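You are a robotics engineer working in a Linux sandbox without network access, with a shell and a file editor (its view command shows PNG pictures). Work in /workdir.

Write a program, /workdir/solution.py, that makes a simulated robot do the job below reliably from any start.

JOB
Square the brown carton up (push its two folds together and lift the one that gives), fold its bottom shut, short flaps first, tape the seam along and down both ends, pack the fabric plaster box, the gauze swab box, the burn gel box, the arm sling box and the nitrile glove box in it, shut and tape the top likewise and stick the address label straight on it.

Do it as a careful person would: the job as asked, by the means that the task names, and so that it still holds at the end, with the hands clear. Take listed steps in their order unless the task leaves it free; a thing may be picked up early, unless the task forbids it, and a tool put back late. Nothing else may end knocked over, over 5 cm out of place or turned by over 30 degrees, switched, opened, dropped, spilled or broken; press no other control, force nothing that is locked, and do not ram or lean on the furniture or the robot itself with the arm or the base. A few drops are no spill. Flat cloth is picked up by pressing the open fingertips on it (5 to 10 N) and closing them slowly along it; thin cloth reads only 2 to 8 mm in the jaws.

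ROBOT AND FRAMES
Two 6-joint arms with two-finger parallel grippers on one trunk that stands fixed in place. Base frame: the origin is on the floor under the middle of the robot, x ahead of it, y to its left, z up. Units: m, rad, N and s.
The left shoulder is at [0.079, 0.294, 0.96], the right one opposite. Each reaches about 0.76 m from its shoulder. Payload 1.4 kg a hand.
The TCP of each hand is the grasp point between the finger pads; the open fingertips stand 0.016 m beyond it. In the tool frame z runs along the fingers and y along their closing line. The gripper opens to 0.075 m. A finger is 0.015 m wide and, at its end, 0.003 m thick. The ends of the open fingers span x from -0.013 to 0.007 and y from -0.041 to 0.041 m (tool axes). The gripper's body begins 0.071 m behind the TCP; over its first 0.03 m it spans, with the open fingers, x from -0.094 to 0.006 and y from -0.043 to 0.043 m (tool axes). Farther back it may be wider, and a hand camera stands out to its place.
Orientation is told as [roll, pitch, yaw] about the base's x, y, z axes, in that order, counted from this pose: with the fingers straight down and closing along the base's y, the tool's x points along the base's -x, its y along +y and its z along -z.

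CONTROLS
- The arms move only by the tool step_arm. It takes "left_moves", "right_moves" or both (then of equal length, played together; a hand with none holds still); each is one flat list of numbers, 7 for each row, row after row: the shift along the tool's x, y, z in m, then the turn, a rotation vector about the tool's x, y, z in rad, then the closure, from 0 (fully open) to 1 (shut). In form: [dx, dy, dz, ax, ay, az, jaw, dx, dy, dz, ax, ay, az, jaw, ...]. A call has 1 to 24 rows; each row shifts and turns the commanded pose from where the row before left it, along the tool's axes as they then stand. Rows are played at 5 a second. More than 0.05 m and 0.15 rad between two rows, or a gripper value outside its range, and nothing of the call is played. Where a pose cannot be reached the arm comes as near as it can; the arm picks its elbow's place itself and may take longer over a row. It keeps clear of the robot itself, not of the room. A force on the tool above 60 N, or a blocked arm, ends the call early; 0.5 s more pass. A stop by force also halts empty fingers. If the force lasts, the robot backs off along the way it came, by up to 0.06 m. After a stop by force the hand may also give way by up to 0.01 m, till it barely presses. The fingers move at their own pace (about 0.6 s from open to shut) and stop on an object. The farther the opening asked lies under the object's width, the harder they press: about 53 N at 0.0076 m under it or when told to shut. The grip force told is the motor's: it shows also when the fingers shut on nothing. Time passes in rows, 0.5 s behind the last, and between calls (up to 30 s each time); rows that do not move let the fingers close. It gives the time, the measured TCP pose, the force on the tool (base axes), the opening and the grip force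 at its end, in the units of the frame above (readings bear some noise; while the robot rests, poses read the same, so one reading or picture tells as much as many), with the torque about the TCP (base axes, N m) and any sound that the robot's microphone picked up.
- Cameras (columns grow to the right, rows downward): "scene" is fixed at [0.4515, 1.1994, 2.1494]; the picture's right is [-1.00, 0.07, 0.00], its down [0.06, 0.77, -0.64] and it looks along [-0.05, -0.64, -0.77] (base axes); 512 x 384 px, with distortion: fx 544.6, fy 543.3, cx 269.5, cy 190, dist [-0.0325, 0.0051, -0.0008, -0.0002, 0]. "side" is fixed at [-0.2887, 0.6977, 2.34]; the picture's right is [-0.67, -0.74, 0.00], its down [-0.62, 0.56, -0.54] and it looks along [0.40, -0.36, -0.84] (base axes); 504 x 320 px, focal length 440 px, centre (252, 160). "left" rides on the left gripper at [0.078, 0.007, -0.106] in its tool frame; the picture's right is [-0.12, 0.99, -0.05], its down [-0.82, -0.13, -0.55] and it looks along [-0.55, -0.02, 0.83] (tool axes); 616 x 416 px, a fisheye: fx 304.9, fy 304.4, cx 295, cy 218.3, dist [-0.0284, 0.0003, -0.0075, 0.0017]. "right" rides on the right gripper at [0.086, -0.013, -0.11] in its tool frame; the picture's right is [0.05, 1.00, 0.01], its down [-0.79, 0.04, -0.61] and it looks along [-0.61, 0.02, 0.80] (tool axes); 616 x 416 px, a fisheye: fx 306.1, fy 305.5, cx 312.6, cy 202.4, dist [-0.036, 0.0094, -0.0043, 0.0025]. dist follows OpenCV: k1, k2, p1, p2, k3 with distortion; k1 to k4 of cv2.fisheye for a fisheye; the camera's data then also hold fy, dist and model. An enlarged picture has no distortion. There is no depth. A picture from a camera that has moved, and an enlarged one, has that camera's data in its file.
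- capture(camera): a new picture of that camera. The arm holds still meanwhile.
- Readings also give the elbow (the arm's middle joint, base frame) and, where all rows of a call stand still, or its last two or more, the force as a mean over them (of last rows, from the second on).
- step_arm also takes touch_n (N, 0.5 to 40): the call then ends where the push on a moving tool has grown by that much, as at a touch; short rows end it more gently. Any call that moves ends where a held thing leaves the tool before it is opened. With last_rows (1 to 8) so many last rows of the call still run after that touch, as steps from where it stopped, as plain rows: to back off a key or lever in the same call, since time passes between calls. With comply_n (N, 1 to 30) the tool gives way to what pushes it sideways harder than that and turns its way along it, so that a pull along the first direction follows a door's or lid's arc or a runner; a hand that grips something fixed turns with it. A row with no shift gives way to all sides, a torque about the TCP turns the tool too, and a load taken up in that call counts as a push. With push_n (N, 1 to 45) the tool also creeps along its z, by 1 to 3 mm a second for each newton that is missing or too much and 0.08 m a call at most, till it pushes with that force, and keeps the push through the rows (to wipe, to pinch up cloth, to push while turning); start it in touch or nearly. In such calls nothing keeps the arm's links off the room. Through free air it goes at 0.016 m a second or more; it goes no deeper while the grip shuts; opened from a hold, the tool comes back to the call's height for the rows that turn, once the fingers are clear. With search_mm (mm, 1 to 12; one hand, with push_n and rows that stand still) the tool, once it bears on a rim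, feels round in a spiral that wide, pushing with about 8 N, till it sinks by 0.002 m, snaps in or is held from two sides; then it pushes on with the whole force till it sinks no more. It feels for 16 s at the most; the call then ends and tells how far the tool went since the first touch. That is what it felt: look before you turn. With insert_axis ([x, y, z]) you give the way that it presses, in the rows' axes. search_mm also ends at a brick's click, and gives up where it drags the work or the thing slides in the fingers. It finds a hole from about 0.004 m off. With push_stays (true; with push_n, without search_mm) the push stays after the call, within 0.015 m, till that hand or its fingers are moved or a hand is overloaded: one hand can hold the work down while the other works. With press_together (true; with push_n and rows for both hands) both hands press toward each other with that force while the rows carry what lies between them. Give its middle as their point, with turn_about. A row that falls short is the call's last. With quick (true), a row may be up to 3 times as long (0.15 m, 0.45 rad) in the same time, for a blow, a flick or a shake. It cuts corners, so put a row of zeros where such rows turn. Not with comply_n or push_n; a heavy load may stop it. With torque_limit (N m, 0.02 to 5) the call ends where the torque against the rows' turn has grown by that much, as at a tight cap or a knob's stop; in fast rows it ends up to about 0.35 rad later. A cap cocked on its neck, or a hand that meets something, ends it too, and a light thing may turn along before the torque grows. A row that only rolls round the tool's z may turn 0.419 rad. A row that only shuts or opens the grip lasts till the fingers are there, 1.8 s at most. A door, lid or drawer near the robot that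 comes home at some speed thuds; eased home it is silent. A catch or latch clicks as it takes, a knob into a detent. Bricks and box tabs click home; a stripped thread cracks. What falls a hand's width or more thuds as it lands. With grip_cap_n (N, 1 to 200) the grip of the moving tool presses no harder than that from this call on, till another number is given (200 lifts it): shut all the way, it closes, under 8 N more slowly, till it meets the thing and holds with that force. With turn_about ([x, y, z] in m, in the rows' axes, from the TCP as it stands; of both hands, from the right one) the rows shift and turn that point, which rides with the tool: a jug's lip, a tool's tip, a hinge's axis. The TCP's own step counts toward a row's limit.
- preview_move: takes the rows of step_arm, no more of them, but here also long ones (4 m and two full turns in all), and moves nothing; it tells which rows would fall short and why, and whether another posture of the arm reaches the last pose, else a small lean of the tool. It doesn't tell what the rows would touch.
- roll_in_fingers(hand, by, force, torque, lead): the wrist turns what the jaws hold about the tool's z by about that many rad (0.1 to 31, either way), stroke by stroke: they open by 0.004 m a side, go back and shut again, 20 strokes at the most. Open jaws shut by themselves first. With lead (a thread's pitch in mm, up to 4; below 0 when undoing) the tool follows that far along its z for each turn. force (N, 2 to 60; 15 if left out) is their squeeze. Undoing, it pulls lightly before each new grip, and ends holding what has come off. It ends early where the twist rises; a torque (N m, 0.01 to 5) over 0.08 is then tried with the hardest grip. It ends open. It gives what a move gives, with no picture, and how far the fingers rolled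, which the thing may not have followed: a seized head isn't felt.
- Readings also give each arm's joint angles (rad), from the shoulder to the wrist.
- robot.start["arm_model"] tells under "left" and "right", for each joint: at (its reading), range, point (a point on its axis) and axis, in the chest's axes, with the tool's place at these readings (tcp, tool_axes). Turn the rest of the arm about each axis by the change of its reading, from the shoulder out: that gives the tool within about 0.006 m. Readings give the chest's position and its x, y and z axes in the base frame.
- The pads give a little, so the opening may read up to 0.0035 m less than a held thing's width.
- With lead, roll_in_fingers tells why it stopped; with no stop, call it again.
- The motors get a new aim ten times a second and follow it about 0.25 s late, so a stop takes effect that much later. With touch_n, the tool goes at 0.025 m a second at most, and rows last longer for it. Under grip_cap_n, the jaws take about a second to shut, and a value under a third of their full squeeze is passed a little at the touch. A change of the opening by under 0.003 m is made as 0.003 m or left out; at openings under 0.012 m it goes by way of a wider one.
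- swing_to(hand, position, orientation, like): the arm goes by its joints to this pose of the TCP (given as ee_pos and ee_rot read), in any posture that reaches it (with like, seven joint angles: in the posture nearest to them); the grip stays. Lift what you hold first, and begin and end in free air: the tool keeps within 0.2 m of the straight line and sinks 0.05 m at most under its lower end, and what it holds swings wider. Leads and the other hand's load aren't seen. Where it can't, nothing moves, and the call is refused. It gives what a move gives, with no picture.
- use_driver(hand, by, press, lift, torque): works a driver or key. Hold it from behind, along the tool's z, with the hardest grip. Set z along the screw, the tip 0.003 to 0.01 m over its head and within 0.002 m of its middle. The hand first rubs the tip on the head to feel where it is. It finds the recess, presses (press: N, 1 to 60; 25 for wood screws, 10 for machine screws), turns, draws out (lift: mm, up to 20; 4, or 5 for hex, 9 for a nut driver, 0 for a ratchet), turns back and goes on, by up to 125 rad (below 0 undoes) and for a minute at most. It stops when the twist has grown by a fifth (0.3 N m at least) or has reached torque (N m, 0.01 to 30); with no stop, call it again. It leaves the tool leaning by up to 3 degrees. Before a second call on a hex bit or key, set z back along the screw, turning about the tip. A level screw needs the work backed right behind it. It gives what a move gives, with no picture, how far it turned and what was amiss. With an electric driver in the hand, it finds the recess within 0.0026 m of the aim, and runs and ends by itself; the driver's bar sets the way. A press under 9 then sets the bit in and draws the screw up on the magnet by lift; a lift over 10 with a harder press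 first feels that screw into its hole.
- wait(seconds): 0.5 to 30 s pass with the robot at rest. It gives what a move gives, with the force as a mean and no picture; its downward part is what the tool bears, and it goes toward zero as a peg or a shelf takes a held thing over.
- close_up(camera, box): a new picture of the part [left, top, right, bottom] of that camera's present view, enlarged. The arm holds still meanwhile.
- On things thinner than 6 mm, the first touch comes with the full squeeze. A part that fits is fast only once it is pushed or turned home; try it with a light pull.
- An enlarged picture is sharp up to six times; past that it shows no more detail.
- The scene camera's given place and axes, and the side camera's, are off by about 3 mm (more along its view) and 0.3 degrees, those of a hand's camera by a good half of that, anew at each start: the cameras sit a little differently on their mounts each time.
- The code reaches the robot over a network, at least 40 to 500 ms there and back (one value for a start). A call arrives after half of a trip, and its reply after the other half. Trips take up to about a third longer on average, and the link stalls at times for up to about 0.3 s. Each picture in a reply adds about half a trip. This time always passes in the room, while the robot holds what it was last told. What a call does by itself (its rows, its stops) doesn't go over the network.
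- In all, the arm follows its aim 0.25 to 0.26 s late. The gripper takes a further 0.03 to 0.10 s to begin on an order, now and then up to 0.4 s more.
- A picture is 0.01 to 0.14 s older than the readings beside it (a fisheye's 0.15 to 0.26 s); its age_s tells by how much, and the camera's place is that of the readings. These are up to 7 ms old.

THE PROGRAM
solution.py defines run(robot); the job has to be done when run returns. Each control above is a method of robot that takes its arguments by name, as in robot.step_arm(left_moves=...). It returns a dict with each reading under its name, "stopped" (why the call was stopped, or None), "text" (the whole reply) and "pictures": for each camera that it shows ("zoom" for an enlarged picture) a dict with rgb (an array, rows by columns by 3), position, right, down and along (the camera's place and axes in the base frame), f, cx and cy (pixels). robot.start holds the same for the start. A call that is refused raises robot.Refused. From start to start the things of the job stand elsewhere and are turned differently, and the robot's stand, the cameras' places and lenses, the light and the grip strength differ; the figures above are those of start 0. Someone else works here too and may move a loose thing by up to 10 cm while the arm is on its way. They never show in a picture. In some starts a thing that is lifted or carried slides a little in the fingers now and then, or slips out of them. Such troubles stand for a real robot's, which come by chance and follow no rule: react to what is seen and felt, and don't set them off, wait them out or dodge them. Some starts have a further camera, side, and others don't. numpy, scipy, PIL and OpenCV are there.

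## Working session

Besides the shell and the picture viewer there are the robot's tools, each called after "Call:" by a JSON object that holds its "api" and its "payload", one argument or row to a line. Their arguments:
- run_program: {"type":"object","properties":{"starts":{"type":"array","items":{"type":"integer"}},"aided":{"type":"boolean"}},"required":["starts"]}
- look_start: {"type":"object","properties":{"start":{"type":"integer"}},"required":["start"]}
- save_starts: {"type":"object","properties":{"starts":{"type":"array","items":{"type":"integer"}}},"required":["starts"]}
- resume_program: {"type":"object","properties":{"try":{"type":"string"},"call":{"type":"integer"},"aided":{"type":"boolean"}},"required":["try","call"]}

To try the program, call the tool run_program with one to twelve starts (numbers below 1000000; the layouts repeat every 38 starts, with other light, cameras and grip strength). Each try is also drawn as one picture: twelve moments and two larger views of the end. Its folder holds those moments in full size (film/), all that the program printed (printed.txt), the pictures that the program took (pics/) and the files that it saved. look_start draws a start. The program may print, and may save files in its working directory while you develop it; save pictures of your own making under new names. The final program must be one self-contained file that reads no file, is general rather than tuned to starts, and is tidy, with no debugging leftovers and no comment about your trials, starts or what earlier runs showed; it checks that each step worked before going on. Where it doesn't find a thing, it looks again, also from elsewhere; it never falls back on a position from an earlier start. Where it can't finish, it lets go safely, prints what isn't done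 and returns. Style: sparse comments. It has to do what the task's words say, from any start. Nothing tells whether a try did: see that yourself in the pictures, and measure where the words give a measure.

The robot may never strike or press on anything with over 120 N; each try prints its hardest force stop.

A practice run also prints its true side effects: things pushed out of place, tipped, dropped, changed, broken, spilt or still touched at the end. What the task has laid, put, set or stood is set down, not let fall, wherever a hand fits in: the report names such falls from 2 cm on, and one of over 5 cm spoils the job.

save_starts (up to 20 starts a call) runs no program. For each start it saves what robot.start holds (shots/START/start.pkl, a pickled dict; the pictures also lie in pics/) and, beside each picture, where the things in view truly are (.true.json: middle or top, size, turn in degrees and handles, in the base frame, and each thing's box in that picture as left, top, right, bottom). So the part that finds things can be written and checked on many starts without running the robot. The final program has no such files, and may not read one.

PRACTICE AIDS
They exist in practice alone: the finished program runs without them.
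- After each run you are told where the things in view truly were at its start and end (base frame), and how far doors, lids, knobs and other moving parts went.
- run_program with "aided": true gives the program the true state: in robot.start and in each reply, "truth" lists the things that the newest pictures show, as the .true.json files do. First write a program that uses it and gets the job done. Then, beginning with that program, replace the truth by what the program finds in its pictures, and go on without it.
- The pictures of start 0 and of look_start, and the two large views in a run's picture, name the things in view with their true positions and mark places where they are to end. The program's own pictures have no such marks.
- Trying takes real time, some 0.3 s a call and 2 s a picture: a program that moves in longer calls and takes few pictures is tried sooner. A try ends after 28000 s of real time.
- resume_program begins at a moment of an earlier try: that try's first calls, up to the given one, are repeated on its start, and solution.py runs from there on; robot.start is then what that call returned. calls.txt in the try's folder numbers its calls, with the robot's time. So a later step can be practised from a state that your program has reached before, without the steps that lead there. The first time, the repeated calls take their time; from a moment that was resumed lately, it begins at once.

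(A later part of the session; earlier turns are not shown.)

View /workdir/view/last162.png

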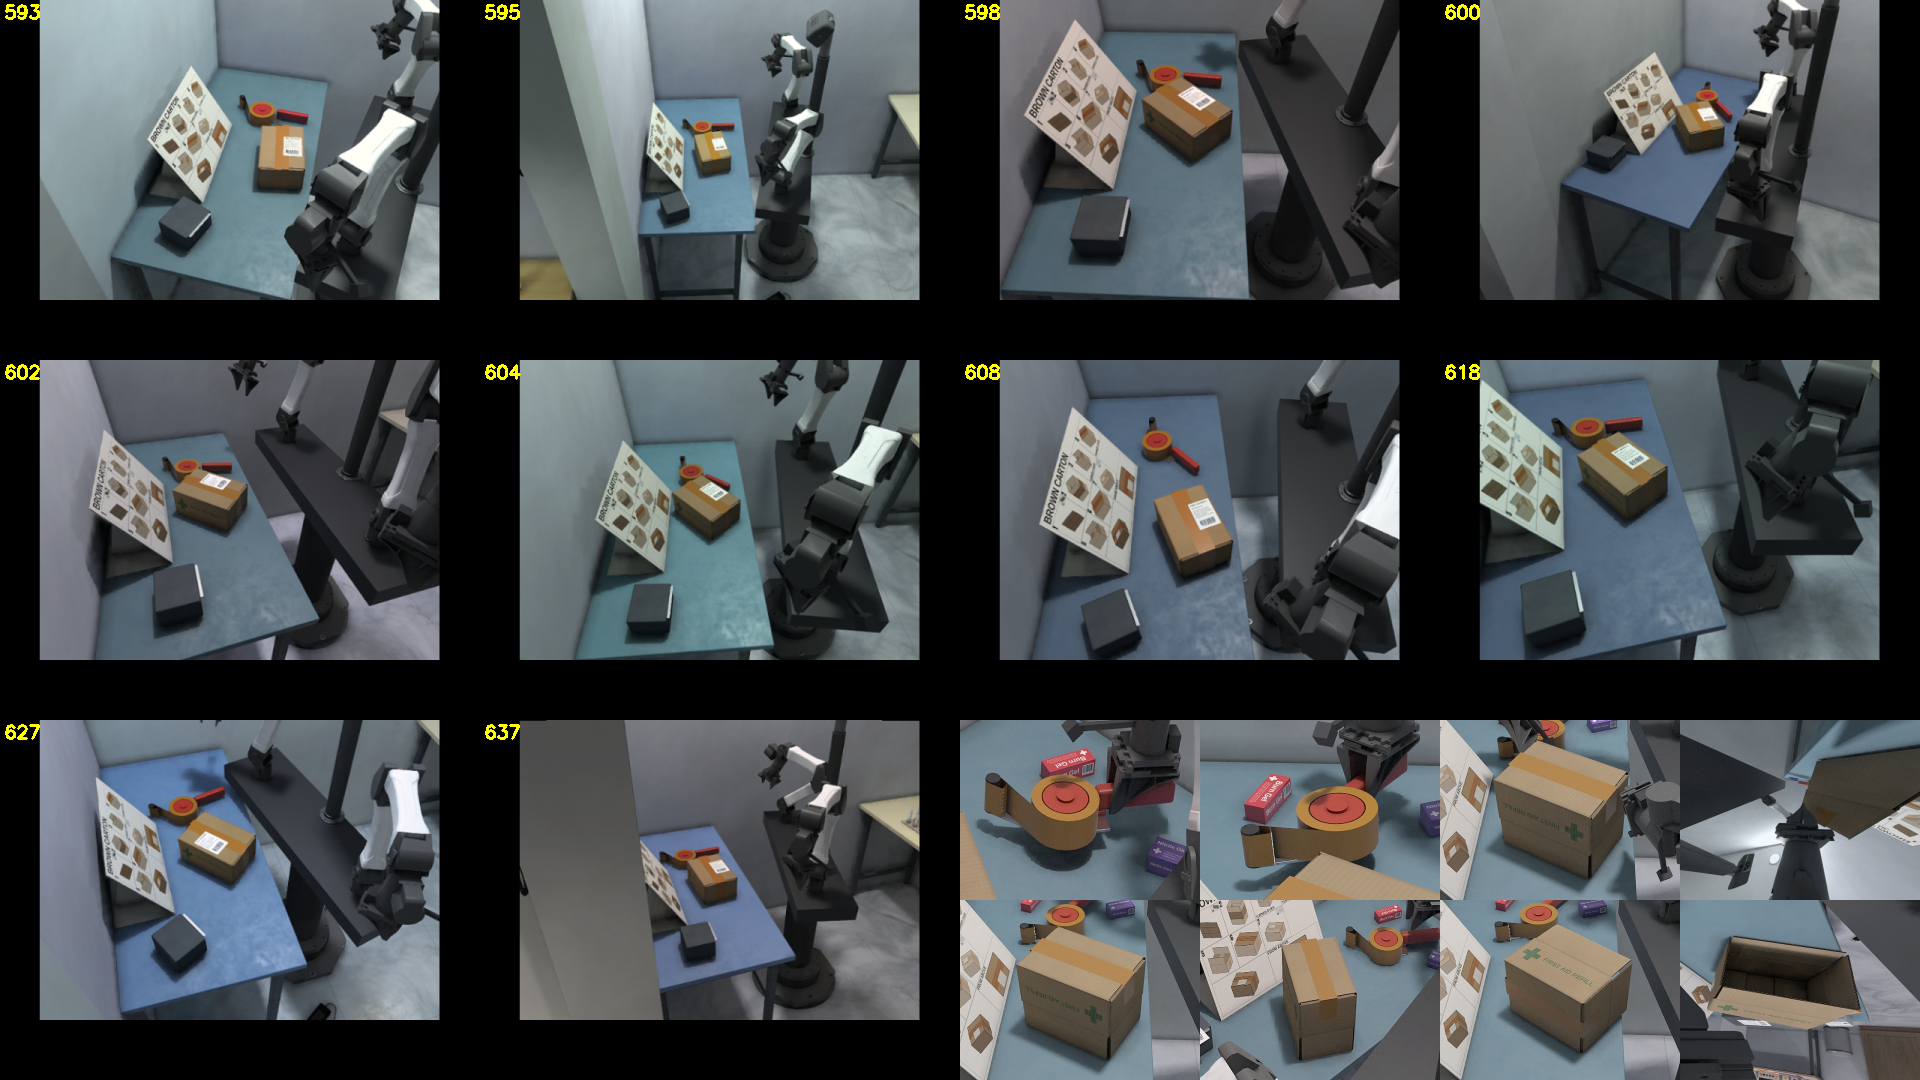

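```bash
cd /workdir && cmp solution.py runs/162_start627/solution.py && echo "solution.py is the file that ran in run 162"; grep -n -E "^(import|from) " solution.py
```

```text
solution.py is the file that ran in run 162
2:import re
3:from dataclasses import dataclass, field, replace
4:from functools import cached_property, partial
5:from itertools import cycle, permutations, product
7:import cv2
8:import numpy as np
9:from scipy import sparse
10:from scipy.sparse.csgraph import connected_components, dijkstra
11:from scipy.spatial.distance import cdist
12:from scipy.spatial.transform import Rotation
```

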